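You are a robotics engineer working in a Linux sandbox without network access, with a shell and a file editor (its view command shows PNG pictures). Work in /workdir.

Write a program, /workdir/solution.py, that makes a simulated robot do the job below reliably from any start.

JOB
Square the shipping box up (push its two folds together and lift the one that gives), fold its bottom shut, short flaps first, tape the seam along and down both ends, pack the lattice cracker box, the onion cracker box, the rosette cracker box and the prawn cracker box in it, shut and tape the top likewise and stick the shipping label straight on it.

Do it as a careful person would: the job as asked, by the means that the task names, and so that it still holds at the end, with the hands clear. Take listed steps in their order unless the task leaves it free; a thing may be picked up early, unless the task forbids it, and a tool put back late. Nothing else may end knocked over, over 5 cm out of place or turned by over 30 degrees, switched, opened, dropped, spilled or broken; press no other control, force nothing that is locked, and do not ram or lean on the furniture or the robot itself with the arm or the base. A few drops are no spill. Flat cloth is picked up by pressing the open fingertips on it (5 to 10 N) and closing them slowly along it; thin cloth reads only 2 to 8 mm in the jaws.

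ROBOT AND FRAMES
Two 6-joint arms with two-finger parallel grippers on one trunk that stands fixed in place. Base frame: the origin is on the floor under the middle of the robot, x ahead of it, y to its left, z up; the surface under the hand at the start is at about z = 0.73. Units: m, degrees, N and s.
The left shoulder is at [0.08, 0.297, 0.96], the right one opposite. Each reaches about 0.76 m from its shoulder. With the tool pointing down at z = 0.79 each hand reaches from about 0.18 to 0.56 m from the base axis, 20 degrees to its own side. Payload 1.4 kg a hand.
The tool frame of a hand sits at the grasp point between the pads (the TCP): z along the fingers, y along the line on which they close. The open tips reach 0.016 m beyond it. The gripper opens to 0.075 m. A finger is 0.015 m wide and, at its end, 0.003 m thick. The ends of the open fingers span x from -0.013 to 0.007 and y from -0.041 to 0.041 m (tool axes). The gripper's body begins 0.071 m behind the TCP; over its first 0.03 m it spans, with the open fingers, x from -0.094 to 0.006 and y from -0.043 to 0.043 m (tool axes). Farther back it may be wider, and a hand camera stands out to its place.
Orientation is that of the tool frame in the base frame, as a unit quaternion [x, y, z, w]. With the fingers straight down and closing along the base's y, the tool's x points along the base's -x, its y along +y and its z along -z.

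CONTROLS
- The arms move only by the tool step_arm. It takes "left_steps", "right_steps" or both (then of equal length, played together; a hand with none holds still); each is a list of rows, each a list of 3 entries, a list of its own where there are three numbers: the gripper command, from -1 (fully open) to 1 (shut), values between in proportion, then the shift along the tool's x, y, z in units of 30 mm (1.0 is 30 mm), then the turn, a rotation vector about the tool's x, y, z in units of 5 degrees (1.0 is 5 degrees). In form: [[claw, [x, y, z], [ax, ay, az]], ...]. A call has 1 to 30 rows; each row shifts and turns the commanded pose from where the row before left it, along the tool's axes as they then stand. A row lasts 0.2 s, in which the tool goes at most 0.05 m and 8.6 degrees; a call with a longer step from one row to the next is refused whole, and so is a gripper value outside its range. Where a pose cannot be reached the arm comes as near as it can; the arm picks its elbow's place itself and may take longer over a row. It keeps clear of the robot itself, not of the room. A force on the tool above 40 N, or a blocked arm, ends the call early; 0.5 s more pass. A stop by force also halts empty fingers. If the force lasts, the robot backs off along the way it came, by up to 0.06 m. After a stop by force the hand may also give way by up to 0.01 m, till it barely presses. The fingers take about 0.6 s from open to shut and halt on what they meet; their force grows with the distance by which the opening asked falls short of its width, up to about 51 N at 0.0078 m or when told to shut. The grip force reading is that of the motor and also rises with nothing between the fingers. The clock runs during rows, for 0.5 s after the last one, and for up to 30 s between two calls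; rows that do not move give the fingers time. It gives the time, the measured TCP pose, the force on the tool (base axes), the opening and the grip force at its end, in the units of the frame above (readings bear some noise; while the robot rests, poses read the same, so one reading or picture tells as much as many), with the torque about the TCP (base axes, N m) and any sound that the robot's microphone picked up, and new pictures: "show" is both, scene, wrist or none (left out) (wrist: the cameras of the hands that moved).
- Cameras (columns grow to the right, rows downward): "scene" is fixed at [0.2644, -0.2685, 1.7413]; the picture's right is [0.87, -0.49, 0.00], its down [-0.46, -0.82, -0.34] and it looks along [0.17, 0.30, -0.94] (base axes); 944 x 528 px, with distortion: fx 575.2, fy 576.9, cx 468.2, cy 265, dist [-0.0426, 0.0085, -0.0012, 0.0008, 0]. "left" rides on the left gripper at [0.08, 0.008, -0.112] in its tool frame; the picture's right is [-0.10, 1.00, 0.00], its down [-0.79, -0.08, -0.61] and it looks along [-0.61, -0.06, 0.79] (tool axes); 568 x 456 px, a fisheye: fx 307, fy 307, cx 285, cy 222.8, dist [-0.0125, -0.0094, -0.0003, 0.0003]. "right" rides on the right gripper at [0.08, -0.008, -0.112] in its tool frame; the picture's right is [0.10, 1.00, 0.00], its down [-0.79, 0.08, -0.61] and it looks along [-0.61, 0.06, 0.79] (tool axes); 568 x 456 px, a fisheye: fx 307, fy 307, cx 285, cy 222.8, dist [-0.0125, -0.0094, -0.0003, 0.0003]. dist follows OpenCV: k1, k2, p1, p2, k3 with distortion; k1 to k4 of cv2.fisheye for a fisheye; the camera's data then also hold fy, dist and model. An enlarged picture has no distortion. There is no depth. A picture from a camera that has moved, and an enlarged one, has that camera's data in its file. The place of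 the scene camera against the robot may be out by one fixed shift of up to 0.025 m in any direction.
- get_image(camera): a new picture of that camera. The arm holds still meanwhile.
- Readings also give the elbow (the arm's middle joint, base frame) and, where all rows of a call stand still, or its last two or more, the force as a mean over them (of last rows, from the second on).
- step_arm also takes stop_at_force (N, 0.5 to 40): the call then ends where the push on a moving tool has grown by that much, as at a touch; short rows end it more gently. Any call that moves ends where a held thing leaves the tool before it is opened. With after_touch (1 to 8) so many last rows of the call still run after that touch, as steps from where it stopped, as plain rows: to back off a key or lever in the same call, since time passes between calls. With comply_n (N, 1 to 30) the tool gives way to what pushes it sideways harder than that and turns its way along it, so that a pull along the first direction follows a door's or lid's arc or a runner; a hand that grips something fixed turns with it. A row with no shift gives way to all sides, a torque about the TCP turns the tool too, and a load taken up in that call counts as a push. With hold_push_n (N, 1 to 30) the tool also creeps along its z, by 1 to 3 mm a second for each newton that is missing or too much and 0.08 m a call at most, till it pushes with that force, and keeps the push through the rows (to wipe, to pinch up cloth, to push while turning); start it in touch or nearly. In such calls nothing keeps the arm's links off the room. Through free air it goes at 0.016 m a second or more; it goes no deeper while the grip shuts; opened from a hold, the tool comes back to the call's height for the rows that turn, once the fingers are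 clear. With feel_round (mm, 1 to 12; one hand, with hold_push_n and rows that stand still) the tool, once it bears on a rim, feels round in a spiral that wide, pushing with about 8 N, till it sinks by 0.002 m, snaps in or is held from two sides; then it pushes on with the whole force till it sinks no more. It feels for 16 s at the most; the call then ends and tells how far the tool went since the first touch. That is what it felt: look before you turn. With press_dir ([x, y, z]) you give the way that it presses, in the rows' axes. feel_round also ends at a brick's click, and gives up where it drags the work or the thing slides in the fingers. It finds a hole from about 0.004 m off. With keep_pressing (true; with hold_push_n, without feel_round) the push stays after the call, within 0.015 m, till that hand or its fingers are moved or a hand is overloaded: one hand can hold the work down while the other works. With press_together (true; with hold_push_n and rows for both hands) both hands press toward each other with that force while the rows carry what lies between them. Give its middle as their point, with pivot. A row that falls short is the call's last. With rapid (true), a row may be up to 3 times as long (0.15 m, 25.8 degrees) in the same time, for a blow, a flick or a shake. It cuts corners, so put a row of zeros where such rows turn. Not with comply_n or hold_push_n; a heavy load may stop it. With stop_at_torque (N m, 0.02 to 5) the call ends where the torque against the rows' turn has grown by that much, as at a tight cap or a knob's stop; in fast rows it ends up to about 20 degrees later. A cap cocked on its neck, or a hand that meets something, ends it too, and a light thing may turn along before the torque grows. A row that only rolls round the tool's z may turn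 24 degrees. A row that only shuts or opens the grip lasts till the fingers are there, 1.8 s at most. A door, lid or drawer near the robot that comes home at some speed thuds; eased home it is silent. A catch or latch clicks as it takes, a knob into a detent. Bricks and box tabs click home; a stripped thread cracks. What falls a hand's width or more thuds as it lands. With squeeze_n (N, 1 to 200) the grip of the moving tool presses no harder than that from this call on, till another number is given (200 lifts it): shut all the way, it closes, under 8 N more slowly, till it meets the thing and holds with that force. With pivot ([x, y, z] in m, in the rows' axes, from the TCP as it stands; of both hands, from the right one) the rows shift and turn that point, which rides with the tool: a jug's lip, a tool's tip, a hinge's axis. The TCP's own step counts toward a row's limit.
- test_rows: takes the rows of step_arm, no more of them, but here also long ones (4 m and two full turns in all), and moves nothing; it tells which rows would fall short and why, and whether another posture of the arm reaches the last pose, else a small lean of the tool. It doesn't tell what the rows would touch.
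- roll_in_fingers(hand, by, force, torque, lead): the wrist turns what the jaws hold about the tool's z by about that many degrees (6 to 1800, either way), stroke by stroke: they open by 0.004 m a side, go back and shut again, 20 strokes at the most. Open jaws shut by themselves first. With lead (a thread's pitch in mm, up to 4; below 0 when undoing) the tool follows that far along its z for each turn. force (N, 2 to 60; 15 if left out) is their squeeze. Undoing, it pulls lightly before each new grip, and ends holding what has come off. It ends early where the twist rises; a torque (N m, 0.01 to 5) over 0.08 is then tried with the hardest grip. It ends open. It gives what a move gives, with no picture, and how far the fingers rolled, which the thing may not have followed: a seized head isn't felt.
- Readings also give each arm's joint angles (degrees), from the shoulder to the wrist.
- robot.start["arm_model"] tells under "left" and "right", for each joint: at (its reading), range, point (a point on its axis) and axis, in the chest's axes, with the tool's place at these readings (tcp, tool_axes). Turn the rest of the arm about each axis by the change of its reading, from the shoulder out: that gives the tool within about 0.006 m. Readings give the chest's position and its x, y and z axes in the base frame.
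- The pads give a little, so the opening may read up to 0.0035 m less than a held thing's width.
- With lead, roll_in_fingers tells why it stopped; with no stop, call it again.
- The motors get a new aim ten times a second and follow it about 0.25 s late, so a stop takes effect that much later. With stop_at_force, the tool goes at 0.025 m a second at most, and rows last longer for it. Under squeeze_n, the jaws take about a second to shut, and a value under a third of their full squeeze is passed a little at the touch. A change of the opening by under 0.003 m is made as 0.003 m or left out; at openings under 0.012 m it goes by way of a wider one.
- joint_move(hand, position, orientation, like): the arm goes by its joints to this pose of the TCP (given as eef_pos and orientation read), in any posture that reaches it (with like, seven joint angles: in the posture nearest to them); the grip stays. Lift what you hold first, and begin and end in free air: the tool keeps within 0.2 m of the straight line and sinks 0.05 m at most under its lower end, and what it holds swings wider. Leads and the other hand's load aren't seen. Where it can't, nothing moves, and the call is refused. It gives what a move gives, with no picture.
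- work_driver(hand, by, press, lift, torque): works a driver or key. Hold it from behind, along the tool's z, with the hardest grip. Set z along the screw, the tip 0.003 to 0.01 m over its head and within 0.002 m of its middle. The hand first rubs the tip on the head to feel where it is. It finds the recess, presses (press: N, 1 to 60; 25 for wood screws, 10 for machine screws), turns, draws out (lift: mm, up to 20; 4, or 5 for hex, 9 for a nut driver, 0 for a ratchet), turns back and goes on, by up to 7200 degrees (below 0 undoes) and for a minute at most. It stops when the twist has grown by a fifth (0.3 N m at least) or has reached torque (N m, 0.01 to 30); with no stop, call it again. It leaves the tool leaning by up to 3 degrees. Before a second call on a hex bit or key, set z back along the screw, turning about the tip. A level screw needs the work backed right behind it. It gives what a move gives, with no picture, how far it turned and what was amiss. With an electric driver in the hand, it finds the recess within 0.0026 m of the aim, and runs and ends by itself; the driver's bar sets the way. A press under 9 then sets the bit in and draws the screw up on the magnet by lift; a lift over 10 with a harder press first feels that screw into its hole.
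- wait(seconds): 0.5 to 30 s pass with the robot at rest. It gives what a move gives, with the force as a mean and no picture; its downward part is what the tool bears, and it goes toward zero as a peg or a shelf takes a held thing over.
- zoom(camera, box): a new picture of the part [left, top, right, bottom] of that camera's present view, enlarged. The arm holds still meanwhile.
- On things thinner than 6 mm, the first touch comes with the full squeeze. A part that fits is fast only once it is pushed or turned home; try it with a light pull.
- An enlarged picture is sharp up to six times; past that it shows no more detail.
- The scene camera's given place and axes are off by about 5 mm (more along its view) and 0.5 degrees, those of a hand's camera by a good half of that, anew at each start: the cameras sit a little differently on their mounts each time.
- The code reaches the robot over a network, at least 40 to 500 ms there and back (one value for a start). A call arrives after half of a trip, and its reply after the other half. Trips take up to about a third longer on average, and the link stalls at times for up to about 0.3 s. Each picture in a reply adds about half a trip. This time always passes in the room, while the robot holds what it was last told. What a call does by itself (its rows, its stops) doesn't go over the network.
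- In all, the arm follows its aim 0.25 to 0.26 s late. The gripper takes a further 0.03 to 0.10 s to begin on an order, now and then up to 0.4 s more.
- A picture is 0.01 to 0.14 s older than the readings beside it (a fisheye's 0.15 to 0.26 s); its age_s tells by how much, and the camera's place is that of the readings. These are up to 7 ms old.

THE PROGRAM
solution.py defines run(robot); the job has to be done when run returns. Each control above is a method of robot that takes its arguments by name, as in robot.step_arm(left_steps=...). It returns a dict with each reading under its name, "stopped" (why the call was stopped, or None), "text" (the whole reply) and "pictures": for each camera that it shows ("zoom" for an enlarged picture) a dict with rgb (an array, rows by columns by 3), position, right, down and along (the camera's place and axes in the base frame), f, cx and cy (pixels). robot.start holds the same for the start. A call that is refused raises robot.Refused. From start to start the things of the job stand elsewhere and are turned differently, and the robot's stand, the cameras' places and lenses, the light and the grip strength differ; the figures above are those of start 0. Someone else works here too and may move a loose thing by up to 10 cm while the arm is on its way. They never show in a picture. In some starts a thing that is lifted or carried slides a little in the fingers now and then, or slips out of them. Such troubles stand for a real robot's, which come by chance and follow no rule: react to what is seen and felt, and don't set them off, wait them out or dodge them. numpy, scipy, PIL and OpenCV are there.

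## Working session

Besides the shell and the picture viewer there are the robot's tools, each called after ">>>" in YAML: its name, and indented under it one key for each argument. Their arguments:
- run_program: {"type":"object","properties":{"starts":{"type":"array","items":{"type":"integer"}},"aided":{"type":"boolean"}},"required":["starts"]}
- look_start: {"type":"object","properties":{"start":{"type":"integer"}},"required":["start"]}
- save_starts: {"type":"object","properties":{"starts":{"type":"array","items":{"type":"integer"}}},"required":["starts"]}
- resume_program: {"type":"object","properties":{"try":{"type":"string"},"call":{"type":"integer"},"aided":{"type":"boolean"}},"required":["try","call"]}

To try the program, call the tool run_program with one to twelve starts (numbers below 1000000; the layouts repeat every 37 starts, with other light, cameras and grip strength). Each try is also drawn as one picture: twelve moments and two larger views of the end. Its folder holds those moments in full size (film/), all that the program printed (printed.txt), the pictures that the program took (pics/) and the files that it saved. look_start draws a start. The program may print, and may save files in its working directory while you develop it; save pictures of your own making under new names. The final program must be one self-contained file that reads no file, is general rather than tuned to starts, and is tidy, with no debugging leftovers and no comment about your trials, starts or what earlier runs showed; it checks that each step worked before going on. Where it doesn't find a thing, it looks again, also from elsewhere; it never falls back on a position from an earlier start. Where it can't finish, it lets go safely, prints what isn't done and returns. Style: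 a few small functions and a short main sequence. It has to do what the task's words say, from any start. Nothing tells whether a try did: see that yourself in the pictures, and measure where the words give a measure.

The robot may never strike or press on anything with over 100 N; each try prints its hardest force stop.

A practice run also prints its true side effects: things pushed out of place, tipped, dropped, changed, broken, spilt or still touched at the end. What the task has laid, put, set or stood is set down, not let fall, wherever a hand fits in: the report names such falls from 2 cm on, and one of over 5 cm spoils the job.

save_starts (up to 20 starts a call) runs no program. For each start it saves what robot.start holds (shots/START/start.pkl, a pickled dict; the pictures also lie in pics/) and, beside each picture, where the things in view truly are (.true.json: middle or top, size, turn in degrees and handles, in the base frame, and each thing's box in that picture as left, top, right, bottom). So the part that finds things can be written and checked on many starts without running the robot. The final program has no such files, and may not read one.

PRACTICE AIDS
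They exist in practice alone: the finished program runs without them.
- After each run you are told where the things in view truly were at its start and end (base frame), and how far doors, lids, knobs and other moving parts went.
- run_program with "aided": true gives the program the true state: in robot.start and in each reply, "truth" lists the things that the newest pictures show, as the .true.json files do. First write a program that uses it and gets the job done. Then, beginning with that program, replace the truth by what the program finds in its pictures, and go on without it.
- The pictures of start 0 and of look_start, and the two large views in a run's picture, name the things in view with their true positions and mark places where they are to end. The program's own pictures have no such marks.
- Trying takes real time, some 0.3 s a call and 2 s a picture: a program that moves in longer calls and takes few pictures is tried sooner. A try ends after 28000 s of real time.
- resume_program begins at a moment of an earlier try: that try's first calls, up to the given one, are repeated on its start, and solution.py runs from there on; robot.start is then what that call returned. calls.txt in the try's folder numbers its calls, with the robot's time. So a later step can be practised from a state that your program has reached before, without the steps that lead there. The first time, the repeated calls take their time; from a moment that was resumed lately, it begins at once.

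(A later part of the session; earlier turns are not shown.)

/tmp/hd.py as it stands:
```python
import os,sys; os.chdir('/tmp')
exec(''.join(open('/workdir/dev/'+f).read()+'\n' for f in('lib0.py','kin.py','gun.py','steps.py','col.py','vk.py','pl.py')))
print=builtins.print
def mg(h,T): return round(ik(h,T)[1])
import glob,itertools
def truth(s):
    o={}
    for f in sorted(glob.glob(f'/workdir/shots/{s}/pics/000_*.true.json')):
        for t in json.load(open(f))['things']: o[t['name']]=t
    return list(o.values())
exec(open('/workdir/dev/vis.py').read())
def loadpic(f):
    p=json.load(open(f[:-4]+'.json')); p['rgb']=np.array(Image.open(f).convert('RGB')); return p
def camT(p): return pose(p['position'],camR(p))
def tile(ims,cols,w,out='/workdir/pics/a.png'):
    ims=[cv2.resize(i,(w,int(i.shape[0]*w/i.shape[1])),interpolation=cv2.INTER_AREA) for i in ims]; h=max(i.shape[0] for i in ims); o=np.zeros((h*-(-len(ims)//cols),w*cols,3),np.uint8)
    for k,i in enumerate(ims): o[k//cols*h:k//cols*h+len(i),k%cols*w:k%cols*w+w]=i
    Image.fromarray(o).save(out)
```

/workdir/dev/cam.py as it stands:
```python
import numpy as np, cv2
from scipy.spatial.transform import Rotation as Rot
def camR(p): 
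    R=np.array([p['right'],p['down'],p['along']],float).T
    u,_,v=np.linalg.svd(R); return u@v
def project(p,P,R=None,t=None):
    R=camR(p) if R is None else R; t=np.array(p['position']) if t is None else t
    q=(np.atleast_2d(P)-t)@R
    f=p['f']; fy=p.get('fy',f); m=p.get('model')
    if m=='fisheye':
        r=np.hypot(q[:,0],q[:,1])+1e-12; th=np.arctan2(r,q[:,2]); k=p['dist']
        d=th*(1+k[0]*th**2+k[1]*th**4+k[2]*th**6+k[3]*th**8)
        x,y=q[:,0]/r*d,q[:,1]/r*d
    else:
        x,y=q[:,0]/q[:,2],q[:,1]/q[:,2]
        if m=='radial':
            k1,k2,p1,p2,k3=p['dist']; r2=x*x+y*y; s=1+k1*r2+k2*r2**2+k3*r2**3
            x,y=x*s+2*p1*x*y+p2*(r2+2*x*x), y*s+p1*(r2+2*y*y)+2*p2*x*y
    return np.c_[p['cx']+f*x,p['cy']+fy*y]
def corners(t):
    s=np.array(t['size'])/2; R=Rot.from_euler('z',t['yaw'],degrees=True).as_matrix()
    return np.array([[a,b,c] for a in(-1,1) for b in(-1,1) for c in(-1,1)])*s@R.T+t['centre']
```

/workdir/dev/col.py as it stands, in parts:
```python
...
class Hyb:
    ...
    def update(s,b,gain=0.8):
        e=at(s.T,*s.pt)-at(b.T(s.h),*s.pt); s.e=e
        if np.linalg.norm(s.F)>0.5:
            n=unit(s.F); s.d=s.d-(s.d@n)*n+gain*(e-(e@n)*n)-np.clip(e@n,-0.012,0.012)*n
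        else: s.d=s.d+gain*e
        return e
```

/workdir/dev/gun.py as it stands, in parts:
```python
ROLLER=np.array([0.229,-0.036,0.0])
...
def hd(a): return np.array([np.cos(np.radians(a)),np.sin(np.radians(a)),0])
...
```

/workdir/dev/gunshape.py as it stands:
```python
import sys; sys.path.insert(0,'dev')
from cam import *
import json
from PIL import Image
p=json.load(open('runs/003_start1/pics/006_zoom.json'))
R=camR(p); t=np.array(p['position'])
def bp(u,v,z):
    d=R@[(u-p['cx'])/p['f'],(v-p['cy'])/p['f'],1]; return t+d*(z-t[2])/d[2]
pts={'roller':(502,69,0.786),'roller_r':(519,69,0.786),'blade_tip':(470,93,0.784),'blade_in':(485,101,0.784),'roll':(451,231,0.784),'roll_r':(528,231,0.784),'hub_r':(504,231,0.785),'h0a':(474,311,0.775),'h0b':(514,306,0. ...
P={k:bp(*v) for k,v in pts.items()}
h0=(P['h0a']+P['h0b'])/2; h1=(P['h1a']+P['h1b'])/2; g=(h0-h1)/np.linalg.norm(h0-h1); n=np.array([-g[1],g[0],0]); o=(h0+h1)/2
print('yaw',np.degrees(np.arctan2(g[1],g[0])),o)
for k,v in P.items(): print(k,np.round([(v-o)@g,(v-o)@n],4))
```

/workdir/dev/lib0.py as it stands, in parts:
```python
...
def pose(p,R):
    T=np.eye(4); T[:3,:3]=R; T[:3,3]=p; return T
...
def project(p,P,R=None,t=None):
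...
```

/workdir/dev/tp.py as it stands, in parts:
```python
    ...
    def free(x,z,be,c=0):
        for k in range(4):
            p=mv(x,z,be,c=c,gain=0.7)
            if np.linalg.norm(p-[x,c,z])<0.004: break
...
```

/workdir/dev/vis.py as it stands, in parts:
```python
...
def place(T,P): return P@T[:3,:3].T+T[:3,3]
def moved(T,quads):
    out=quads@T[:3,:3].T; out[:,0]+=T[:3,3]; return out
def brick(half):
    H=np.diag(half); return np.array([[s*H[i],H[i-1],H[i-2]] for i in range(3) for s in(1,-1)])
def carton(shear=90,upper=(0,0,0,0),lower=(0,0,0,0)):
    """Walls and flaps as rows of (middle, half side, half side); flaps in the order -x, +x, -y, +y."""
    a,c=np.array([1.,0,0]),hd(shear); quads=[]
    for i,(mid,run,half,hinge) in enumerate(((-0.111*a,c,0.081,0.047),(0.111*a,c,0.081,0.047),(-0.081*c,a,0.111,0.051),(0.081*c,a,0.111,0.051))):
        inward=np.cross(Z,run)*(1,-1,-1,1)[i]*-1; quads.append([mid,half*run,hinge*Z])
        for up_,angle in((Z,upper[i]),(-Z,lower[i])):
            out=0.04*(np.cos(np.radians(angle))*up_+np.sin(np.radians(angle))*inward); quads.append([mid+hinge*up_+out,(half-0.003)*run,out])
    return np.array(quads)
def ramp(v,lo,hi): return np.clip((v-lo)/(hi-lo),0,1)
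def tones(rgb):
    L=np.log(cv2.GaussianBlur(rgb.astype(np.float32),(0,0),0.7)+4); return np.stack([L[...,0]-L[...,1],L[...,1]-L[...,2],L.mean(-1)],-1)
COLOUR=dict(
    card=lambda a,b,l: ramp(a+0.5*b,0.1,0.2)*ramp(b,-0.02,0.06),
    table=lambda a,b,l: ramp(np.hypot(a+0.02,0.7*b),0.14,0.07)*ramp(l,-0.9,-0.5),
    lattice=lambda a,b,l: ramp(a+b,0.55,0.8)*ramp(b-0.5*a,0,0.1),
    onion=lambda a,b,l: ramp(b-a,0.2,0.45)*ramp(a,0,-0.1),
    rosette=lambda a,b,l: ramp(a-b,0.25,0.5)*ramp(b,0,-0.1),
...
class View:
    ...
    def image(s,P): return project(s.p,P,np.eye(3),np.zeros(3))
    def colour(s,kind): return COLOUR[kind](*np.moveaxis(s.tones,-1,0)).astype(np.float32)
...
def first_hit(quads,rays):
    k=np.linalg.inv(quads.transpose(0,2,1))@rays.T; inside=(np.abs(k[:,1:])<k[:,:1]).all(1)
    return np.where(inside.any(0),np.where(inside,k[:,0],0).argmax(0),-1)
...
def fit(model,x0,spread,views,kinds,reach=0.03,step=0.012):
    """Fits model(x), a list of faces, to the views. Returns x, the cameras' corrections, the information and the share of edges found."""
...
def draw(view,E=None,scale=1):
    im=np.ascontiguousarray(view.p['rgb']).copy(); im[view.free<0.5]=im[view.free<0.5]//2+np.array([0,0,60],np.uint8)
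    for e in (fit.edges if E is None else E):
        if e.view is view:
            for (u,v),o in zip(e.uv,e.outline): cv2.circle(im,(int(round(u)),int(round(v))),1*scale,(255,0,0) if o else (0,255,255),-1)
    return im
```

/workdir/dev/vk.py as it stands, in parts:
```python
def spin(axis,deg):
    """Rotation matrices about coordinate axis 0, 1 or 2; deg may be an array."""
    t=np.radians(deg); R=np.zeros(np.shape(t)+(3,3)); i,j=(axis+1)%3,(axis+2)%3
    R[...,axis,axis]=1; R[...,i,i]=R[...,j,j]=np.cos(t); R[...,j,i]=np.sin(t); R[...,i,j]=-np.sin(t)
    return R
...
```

View /workdir/pics/a.png

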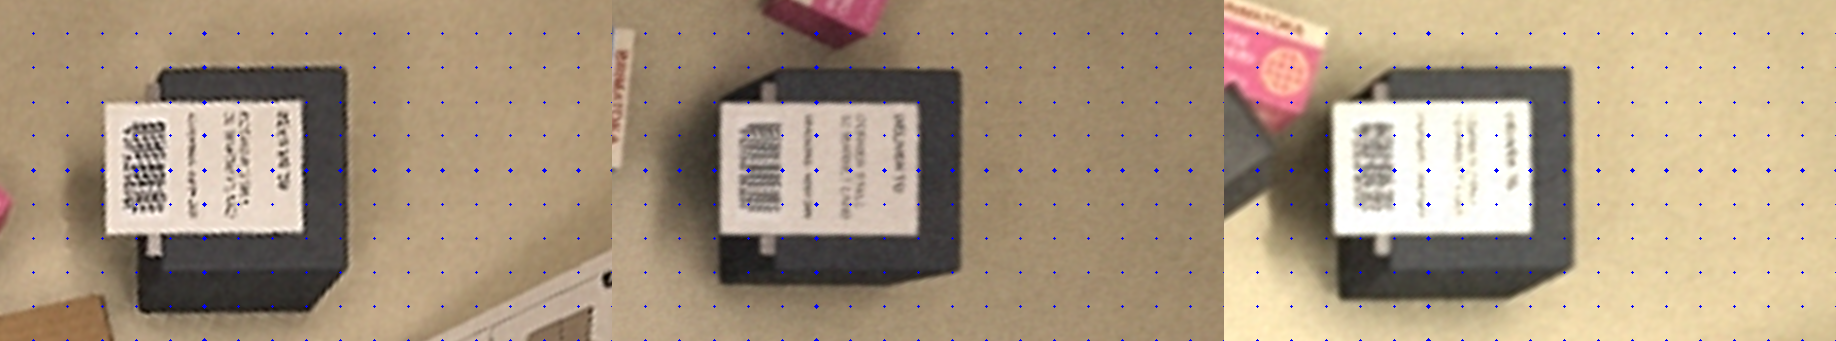

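```bash
cd /workdir; python3 dev/gunshape.py | tr '\n' ';'; python3 - <<'EOF'
from PIL import Image
a=Image.open('/workdir/runs/003_start1/pics/006_zoom.png').crop((330,30,640,520))
import glob
fs=sorted(glob.glob('/workdir/runs/081_start25/film/*.png'))
b=Image.open('/workdir/runs/084_start3/pics/069_right.png').crop((20,0,160,120)).resize((560,480),Image.LANCZOS)
c=Image.open('/workdir/runs/084_start3/pics/005_scene.png') if 1 else None
o=Image.new('RGB',(1820,528)); o.paste(a,(0,0)); o.paste(b,(310,0)); o.paste(c,(875,0)); o.save('/workdir/pics/a.png')
EOF
```

```text
yaw 16.014469579902276 [ 0.32816355 -0.44759307  0.775     ];roller [ 0.2292 -0.0362];roller_r [ 0.2272 -0.048 ];blade_tip [ 0.2164 -0.0113];blade_in [ 0.209  -0.0205];roll [0.1225 0.0223];roll_r [ 0.1134 -0.0307];hub_r [ 0.1162 -0.0137];h0a [0.065  0.0142];h0b [ 0.0637 -0.0142];h1a [-0.0637  0.014 ];h1b [-0.065 -0.014];plate [0.0487 0.0355];plate2 [0.0491 0.0034];plate3 [ 0.2097 -0.0384];plate4 [ 0.2153 -0.0146];
```

View /workdir/pics/a.png

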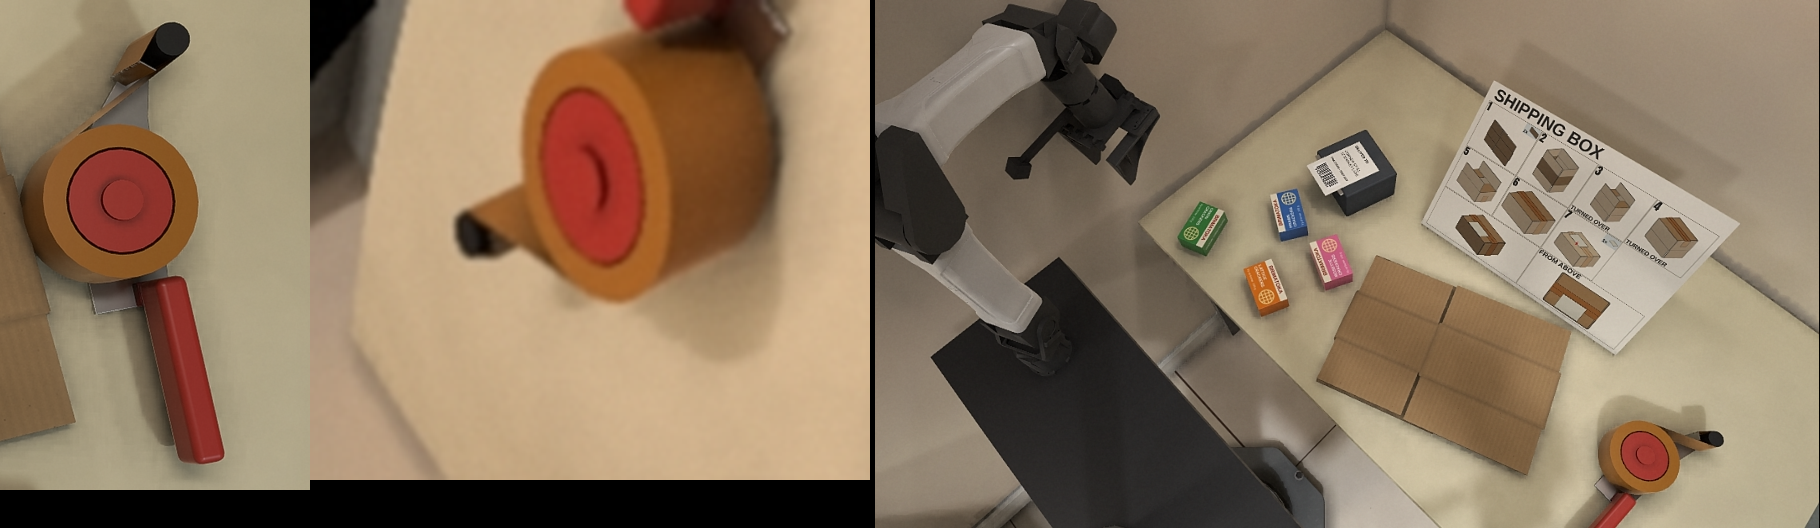

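```bash
cd /workdir; cat > dev/vis2.py <<'EOF'
COLOUR.update(red=lambda a,b,l: ramp(a-np.maximum(b,-2*b),0.3,0.5),roll=lambda a,b,l: ramp(a+b,0.4,0.6)*ramp(b-0.5*a,0,0.1),
    white=lambda a,b,l: ramp(a+b,-0.05,-0.12)*ramp(a+b,-0.45,-0.35)*ramp(l,-0.8,-0.5),
    table=lambda a,b,l: ramp(a,0.11,0.06)*ramp(a,-0.2,-0.15)*ramp(b-a,-0.075,-0.035)*ramp(b,0.25,0.15)*ramp(l,-0.9,-0.6))
def flat(x,y,z,yaw): return pose([x,y,z],spin(2,yaw))
def shift(x,y,z): return pose([x,y,z],np.eye(3))
def disc(r,z): return np.array([[[0,0,z+k*1e-6],r*hd(30*k),0.268*r*hd(30*k+90)] for k in range(6)])
def thing(*parts): return np.vstack([q for q,k in parts]),[k for q,k in parts for _ in q]
def cracker(name):
    q=brick([0.0425,0.027,0.019]); q[4]=[[0,-0.0065,0.019],[0.0425,0,0],[0,0.0205,0]]
    return thing((q,name),([[[0,0.0205,0.019],[0.0425,0,0],[0,0.0065,0]]],None))
HUB=shift(0.1225,0.022,0); DRUM=np.array([[0.054*hd(30*k),0.0145*hd(30*k+90),0.025*Z] for k in range(12)])
CRACKERS=('lattice','onion','rosette','prawn')
LEAF=np.array([0.2,0.14,20.])
def leaflet(w,h,lean): return thing(([[h*(np.sin(np.radians(lean))*hd(0)+np.cos(np.radians(lean))*Z),[0,w,0],h*(np.sin(np.radians(lean))*hd(0)+np.cos(np.radians(lean))*Z)]],'white'))
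MODEL=dict({n:cracker(n) for n in CRACKERS},
    gun=thing((brick([0.064,0.012,0.016]),'red'),(moved(HUB,disc(0.036,0.026)),'red'),(moved(HUB,np.vstack([disc(0.054,0.025),DRUM])),'roll'),(moved(shift(*ROLLER),brick([0.011,0.011,0.026])),None)),
    label=thing(([np.diag([0,0.057,0.038])[:,[1,2,0]]],'white'),(moved(shift(0.03,0,-0.038),brick([0.055,0.06,0.037])),'dark')),
    flat=thing((moved(pose([0,0,0],np.eye(3)[[0,2,1]]),carton(2.0)),'card')),
    table=thing(([[[0,0,0],[0.36,0,0],[0,0.6,0]]],'table')),
    leaflet=leaflet(*LEAF))
HEIGHT=dict({n:0.749 for n in CRACKERS},gun=0.759,label=0.805,flat=0.7365,table=0.73,leaflet=0.73)
def grid(*axes): return np.stack(np.meshgrid(*axes,indexing='ij'),-1).reshape(-1,len(axes))
def search(views,model,z,places):
    """The place (x, y, yaw) at which the model's colours match the views best, and the mean match there."""
    quads,kinds=model; area=np.linalg.norm(np.cross(quads[:,1],quads[:,2]),axis=1); rng=np.random.default_rng(0)
    k=rng.choice(len(quads),2000,p=area/area.sum()); P=np.einsum('ni,nij->nj',np.c_[np.ones(2000),rng.uniform(-1,1,(2000,2))],quads[k]); eye=np.array([-0.1,0.01,2.])
    keep=np.flatnonzero((first_hit(moved(shift(*-eye),quads),P-eye)==k)&np.array([bool(n) for n in kinds])[k])[:120]; P=P[keep]; kind=np.array(kinds)[k[keep]]
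    cell=0.004; cells=grid(np.arange(-0.2,1.3,cell),np.arange(-1.2,0.8,cell)); shape=(375,500); total=np.zeros(len(places))
    for name in set(kind):
      for level in set(np.round(P[kind==name,2]/0.03)):
        Q=P[(kind==name)&(np.round(P[:,2]/0.03)==level)]; match=0
        for v in views:
            C=place(np.linalg.inv(v.T),np.c_[cells,np.full(len(cells),z+Q[:,2].mean())]); uv=np.where(C[:,2:]>0.3*np.linalg.norm(C,axis=1)[:,None],v.image(C),-9).astype(np.float32).reshape(*shape,2)
            match=match+cv2.remap((2*v.colour(name)-1)*v.free,uv,None,cv2.INTER_LINEAR)
        match=cv2.GaussianBlur(np.clip(match,-1,1),(0,0),1.0); xy=(spin(2,places[:,2])[:,:2,:2]@Q[:,:2].T+places[:,:2,None]-[[-0.2],[-1.2]])/cell
        total+=match[np.clip(xy[:,0]+0.5,0,374).astype(int),np.clip(xy[:,1]+0.5,0,499).astype(int)].sum(1)
    return places[total.argmax()],total.max()/len(P)
def arm_mask(picture,T,arms):
    mask=np.zeros(picture['rgb'].shape[:2],np.uint8); ball=np.array([v for v in grid(*[(-1,0,1)]*3) if v.any()],float); ball/=np.linalg.norm(ball,axis=1)[:,None]
    for C,r in arms:
        for part in(range(18),(18,19,22,23),(20,21),(24,25,26),(26,27,28,29,30)):
            P=place(np.linalg.inv(T),(C[list(part),None]+(r[list(part),None,None]+0.012)*ball).reshape(-1,3)); P=P[P[:,2]>0.2*np.linalg.norm(P,axis=1)]
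            if len(P)>2: cv2.fillConvexPoly(mask,cv2.convexHull(np.clip(project(picture,P,np.eye(3),np.zeros(3)),-4000,4000).astype(np.int32)),1)
    return mask
def table_tone(views):
    F=[]
    for v in views:
        uv=v.image(place(np.linalg.inv(v.T),grid(np.arange(0.36,0.62,0.005),np.arange(-0.5,0.2,0.005),[0.73]))).astype(int); u,w=uv[(uv>0).all(1)&(uv<v.shape).all(1)].T
        F.append(v.tones[w,u][v.free[w,u]>0.5])
    F=np.vstack(F); F=F[F[:,1]-F[:,0]>0.05]; F=F[F[:,2]>np.percentile(F[:,2],90)-0.3]; return np.median(F,0)
def locate(views,name,places,turns=(0,)):
    model,z=MODEL[name],HEIGHT[name]; x,match=search(views,model,z,places)
    x,match=search(views,model,z,x+grid(*[np.linspace(-1,1,7)]*3)*[0.015,0.015,9])
    fits=[fit(lambda x:moved(flat(x[0],x[1],z,x[2]),model[0]),x+[0,0,t],[0.02,0.02,15],views,model[1],reach=0.012,step=0.008 if name in CRACKERS else 0.012) for t in turns]
    x,_,H,q=max(fits,key=lambda f:f[3]); return x,match,q
EOF
echo "exec(open('/workdir/dev/vis2.py').read())
def shotview(s,cam='scene',true=True):
    d=pickle.load(open(f'/workdir/shots/{s}/start.pkl','rb')); p=d['pictures'][cam]; CAM=pickle.load(open('/tmp/cams.pkl','rb')); T=pose(CAM[s,cam][1],CAM[s,cam][0]) if true and (s,cam) in CAM else camT(p)
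    m=arm_mask(p,T,[vspheres(h,measured(d,h),0.075) for h in SIDE if h!=cam]); v=View(p,T,0,m if cam=='scene' else m|own_fingers(p,cam,0.075)); v.tones-=table_tone([v]); return v" >> /tmp/hd.py
cat > /tmp/c8.py <<'EOF'
exec(open('/tmp/hd.py').read()); import time
ims=[]
for s in(3,9,14,25,27,30,21,2):
    v=shotview(s); t=time.time()
    x,m,q=locate([v],'table',grid(np.arange(0.3,0.85,0.02),np.arange(-0.55,0.1,0.02),np.arange(-60,20,4)))
    x2,_,H,q2=fit(lambda x:moved(flat(x[0],x[1],0.73,x[2]),np.array([[[0,0,0],[x[3],0,0],[0,x[4],0]]])),np.r_[x,0.36,0.6],[0.03,0.03,3,0.02,0.02],[v],['table'],reach=0.03,step=0.03); im=draw(v); E=fit.edges
    F=flat(x[0],x[1],0.73,x[2]); G=grid(np.arange(-0.05,0.35,0.015),np.arange(-0.3,0.3,0.015),np.arange(-30,30,5)); G=np.c_[place(F,G*[1,1,0])[:,:2],G[:,2]+x[2]]
    y,m3=search([v],MODEL['leaflet'],0.73,G)
    y2,_,H,q3=fit(lambda x:moved(flat(x[0],x[1],0.73,x[2]),leaflet(*x[3:])[0]),np.r_[y,LEAF],[0.04,0.04,10,0.03,0.03,10],[v],['white'],reach=0.06,step=0.02)
    print(s,x.round(3),round(m,2),round(q,2),x2[3:].round(3),'| leaf',y.round(2),round(m3,2),y2.round(3),round(q3,2),'%.1fs'%(time.time()-t)); ims.append(draw(v,E+fit.edges,2))
tile(ims,4,480)
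EOF
python3 /tmp/c8.py
```

```text
3 [ 0.652 -0.392  9.387] 0.21 0.1 [0.361 0.59 ] | leaf [ 0.71 -0.14  9.39] 0.17 [ 0.719 -0.131  5.936  0.211  0.152 29.736] 0.9 0.8s
9 [  0.733  -0.548 -45.133] 0.4 0.28 [0.353 0.6  ] | leaf [  0.73  -0.48 -75.13] 0.18 [  0.701  -0.519 -47.423   0.231   0.085  23.136] 0.7 0.6s
14 [  0.804  -0.394 -36.668] 0.26 0.14 [0.356 0.591] | leaf [  0.9   -0.84 -66.67] -0.0 [  0.897  -0.837 -66.668   0.2     0.14   20.   ] 0.0 0.5s
25 [  0.825  -0.451 -21.039] 0.49 0.1 [0.362 0.604] | leaf [  0.73  -0.73 -51.04] 0.05 [  0.68   -0.722 -90.079   0.174   0.14   21.022] 0.59 0.7s
27 [  0.753  -0.46  -33.562] 0.43 0.18 [0.374 0.602] | leaf [  0.87  -0.9  -63.56] -0.07 [  0.871  -0.895 -63.319   0.201   0.14   19.993] 0.0 0.7s
30 [  0.83   -0.4   -29.957] 0.25 0.18 [0.356 0.592] | leaf [  0.87  -0.23 -49.96] 0.12 [ 0.918 -0.266 -8.225  0.191  0.093 24.65 ] 0.53 0.8s
21 [  0.82   -0.183 -40.204] 0.47 0.07 [0.358 0.605] | leaf [  1.18  -0.29 -50.2 ] -0.09 [  1.176  -0.287 -50.204   0.2     0.14   20.   ] 0.0 0.6s
2 [  0.809  -0.463 -33.584] 0.5 0.09 [0.365 0.616] | leaf [  0.63  -0.7  -63.58] 0.24 [  0.586  -0.778 -91.044   0.201   0.126  20.63 ] 0.48 0.7s
```

View /workdir/pics/a.png

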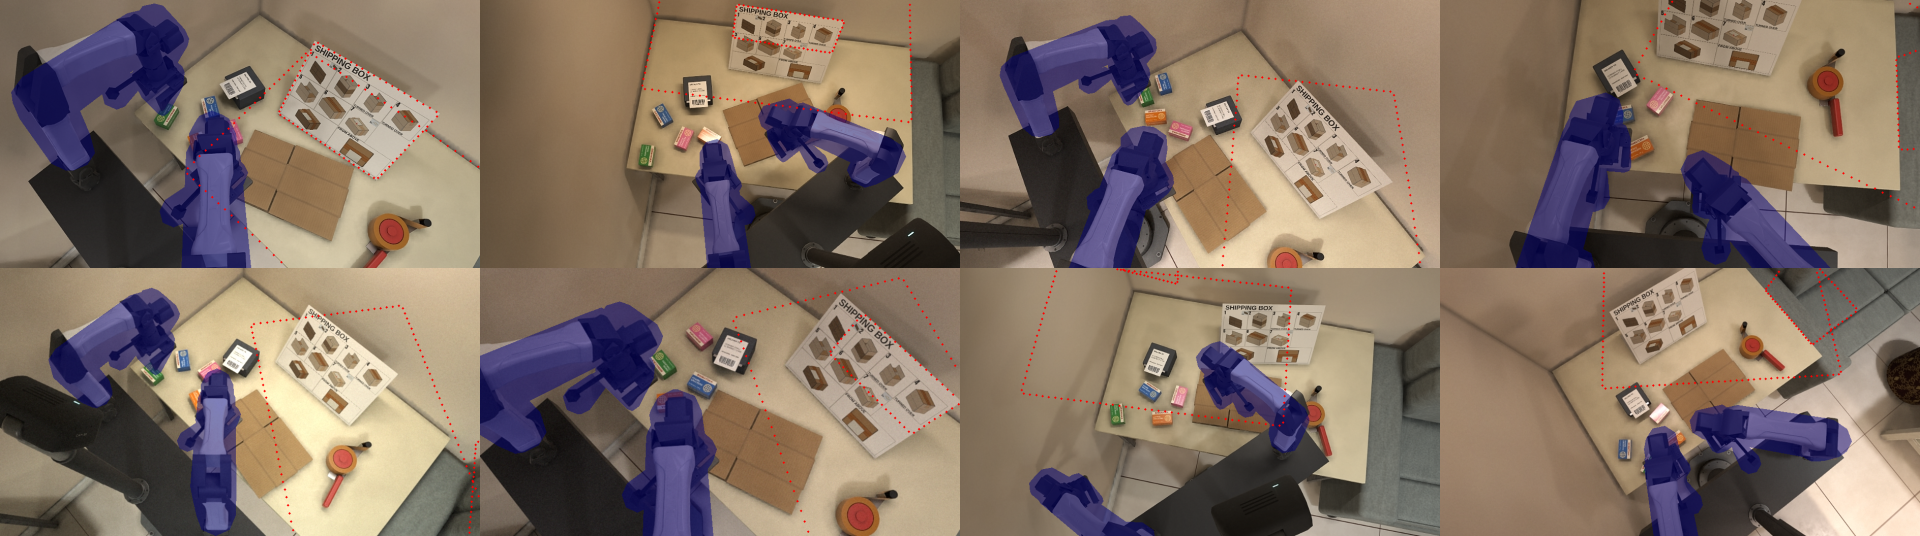

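```bash
cd /workdir; ls; wc -l dev/*.py
```

```text
dev
lay.py
pics
runs
shots
solution.py
start0
    19 dev/calchk.py
    22 dev/cam.py
   253 dev/col.py
     7 dev/crop.py
    22 dev/e1.py
    12 dev/e10.py
    29 dev/e11.py
    23 dev/e12.py
    12 dev/e13.py
    19 dev/e14.py
     4 dev/e15.py
    22 dev/e16.py
    30 dev/e17.py
     2 dev/e18.py
    15 dev/e19.py
    18 dev/e2.py
    24 dev/e20.py
    21 dev/e21.py
    24 dev/e22.py
    14 dev/e23.py
     5 dev/e24.py
    22 dev/e25.py
     8 dev/e26.py
    16 dev/e27.py
     5 dev/e28.py
    15 dev/e29.py
    19 dev/e3.py
     4 dev/e30.py
     8 dev/e31.py
    24 dev/e32.py
    23 dev/e33.py
     4 dev/e34.py
     7 dev/e35.py
     8 dev/e36.py
    12 dev/e37.py
    15 dev/e38.py
    18 dev/e39.py
    14 dev/e4.py
    22 dev/e40.py
    17 dev/e5.py
    15 dev/e6.py
    13 dev/e7.py
    20 dev/e8.py
    22 dev/e9.py
    28 dev/fl.py
    35 dev/gun.py
    13 dev/gunshape.py
    90 dev/kin.py
     1 dev/lb.py
   101 dev/lib0.py
    14 dev/mont.py
    39 dev/pk.py
    37 dev/pl.py
    69 dev/steps.py
   101 dev/top.py
    49 dev/tp.py
   108 dev/vis.py
    55 dev/vis2.py
    37 dev/vk.py
  1705 total
```

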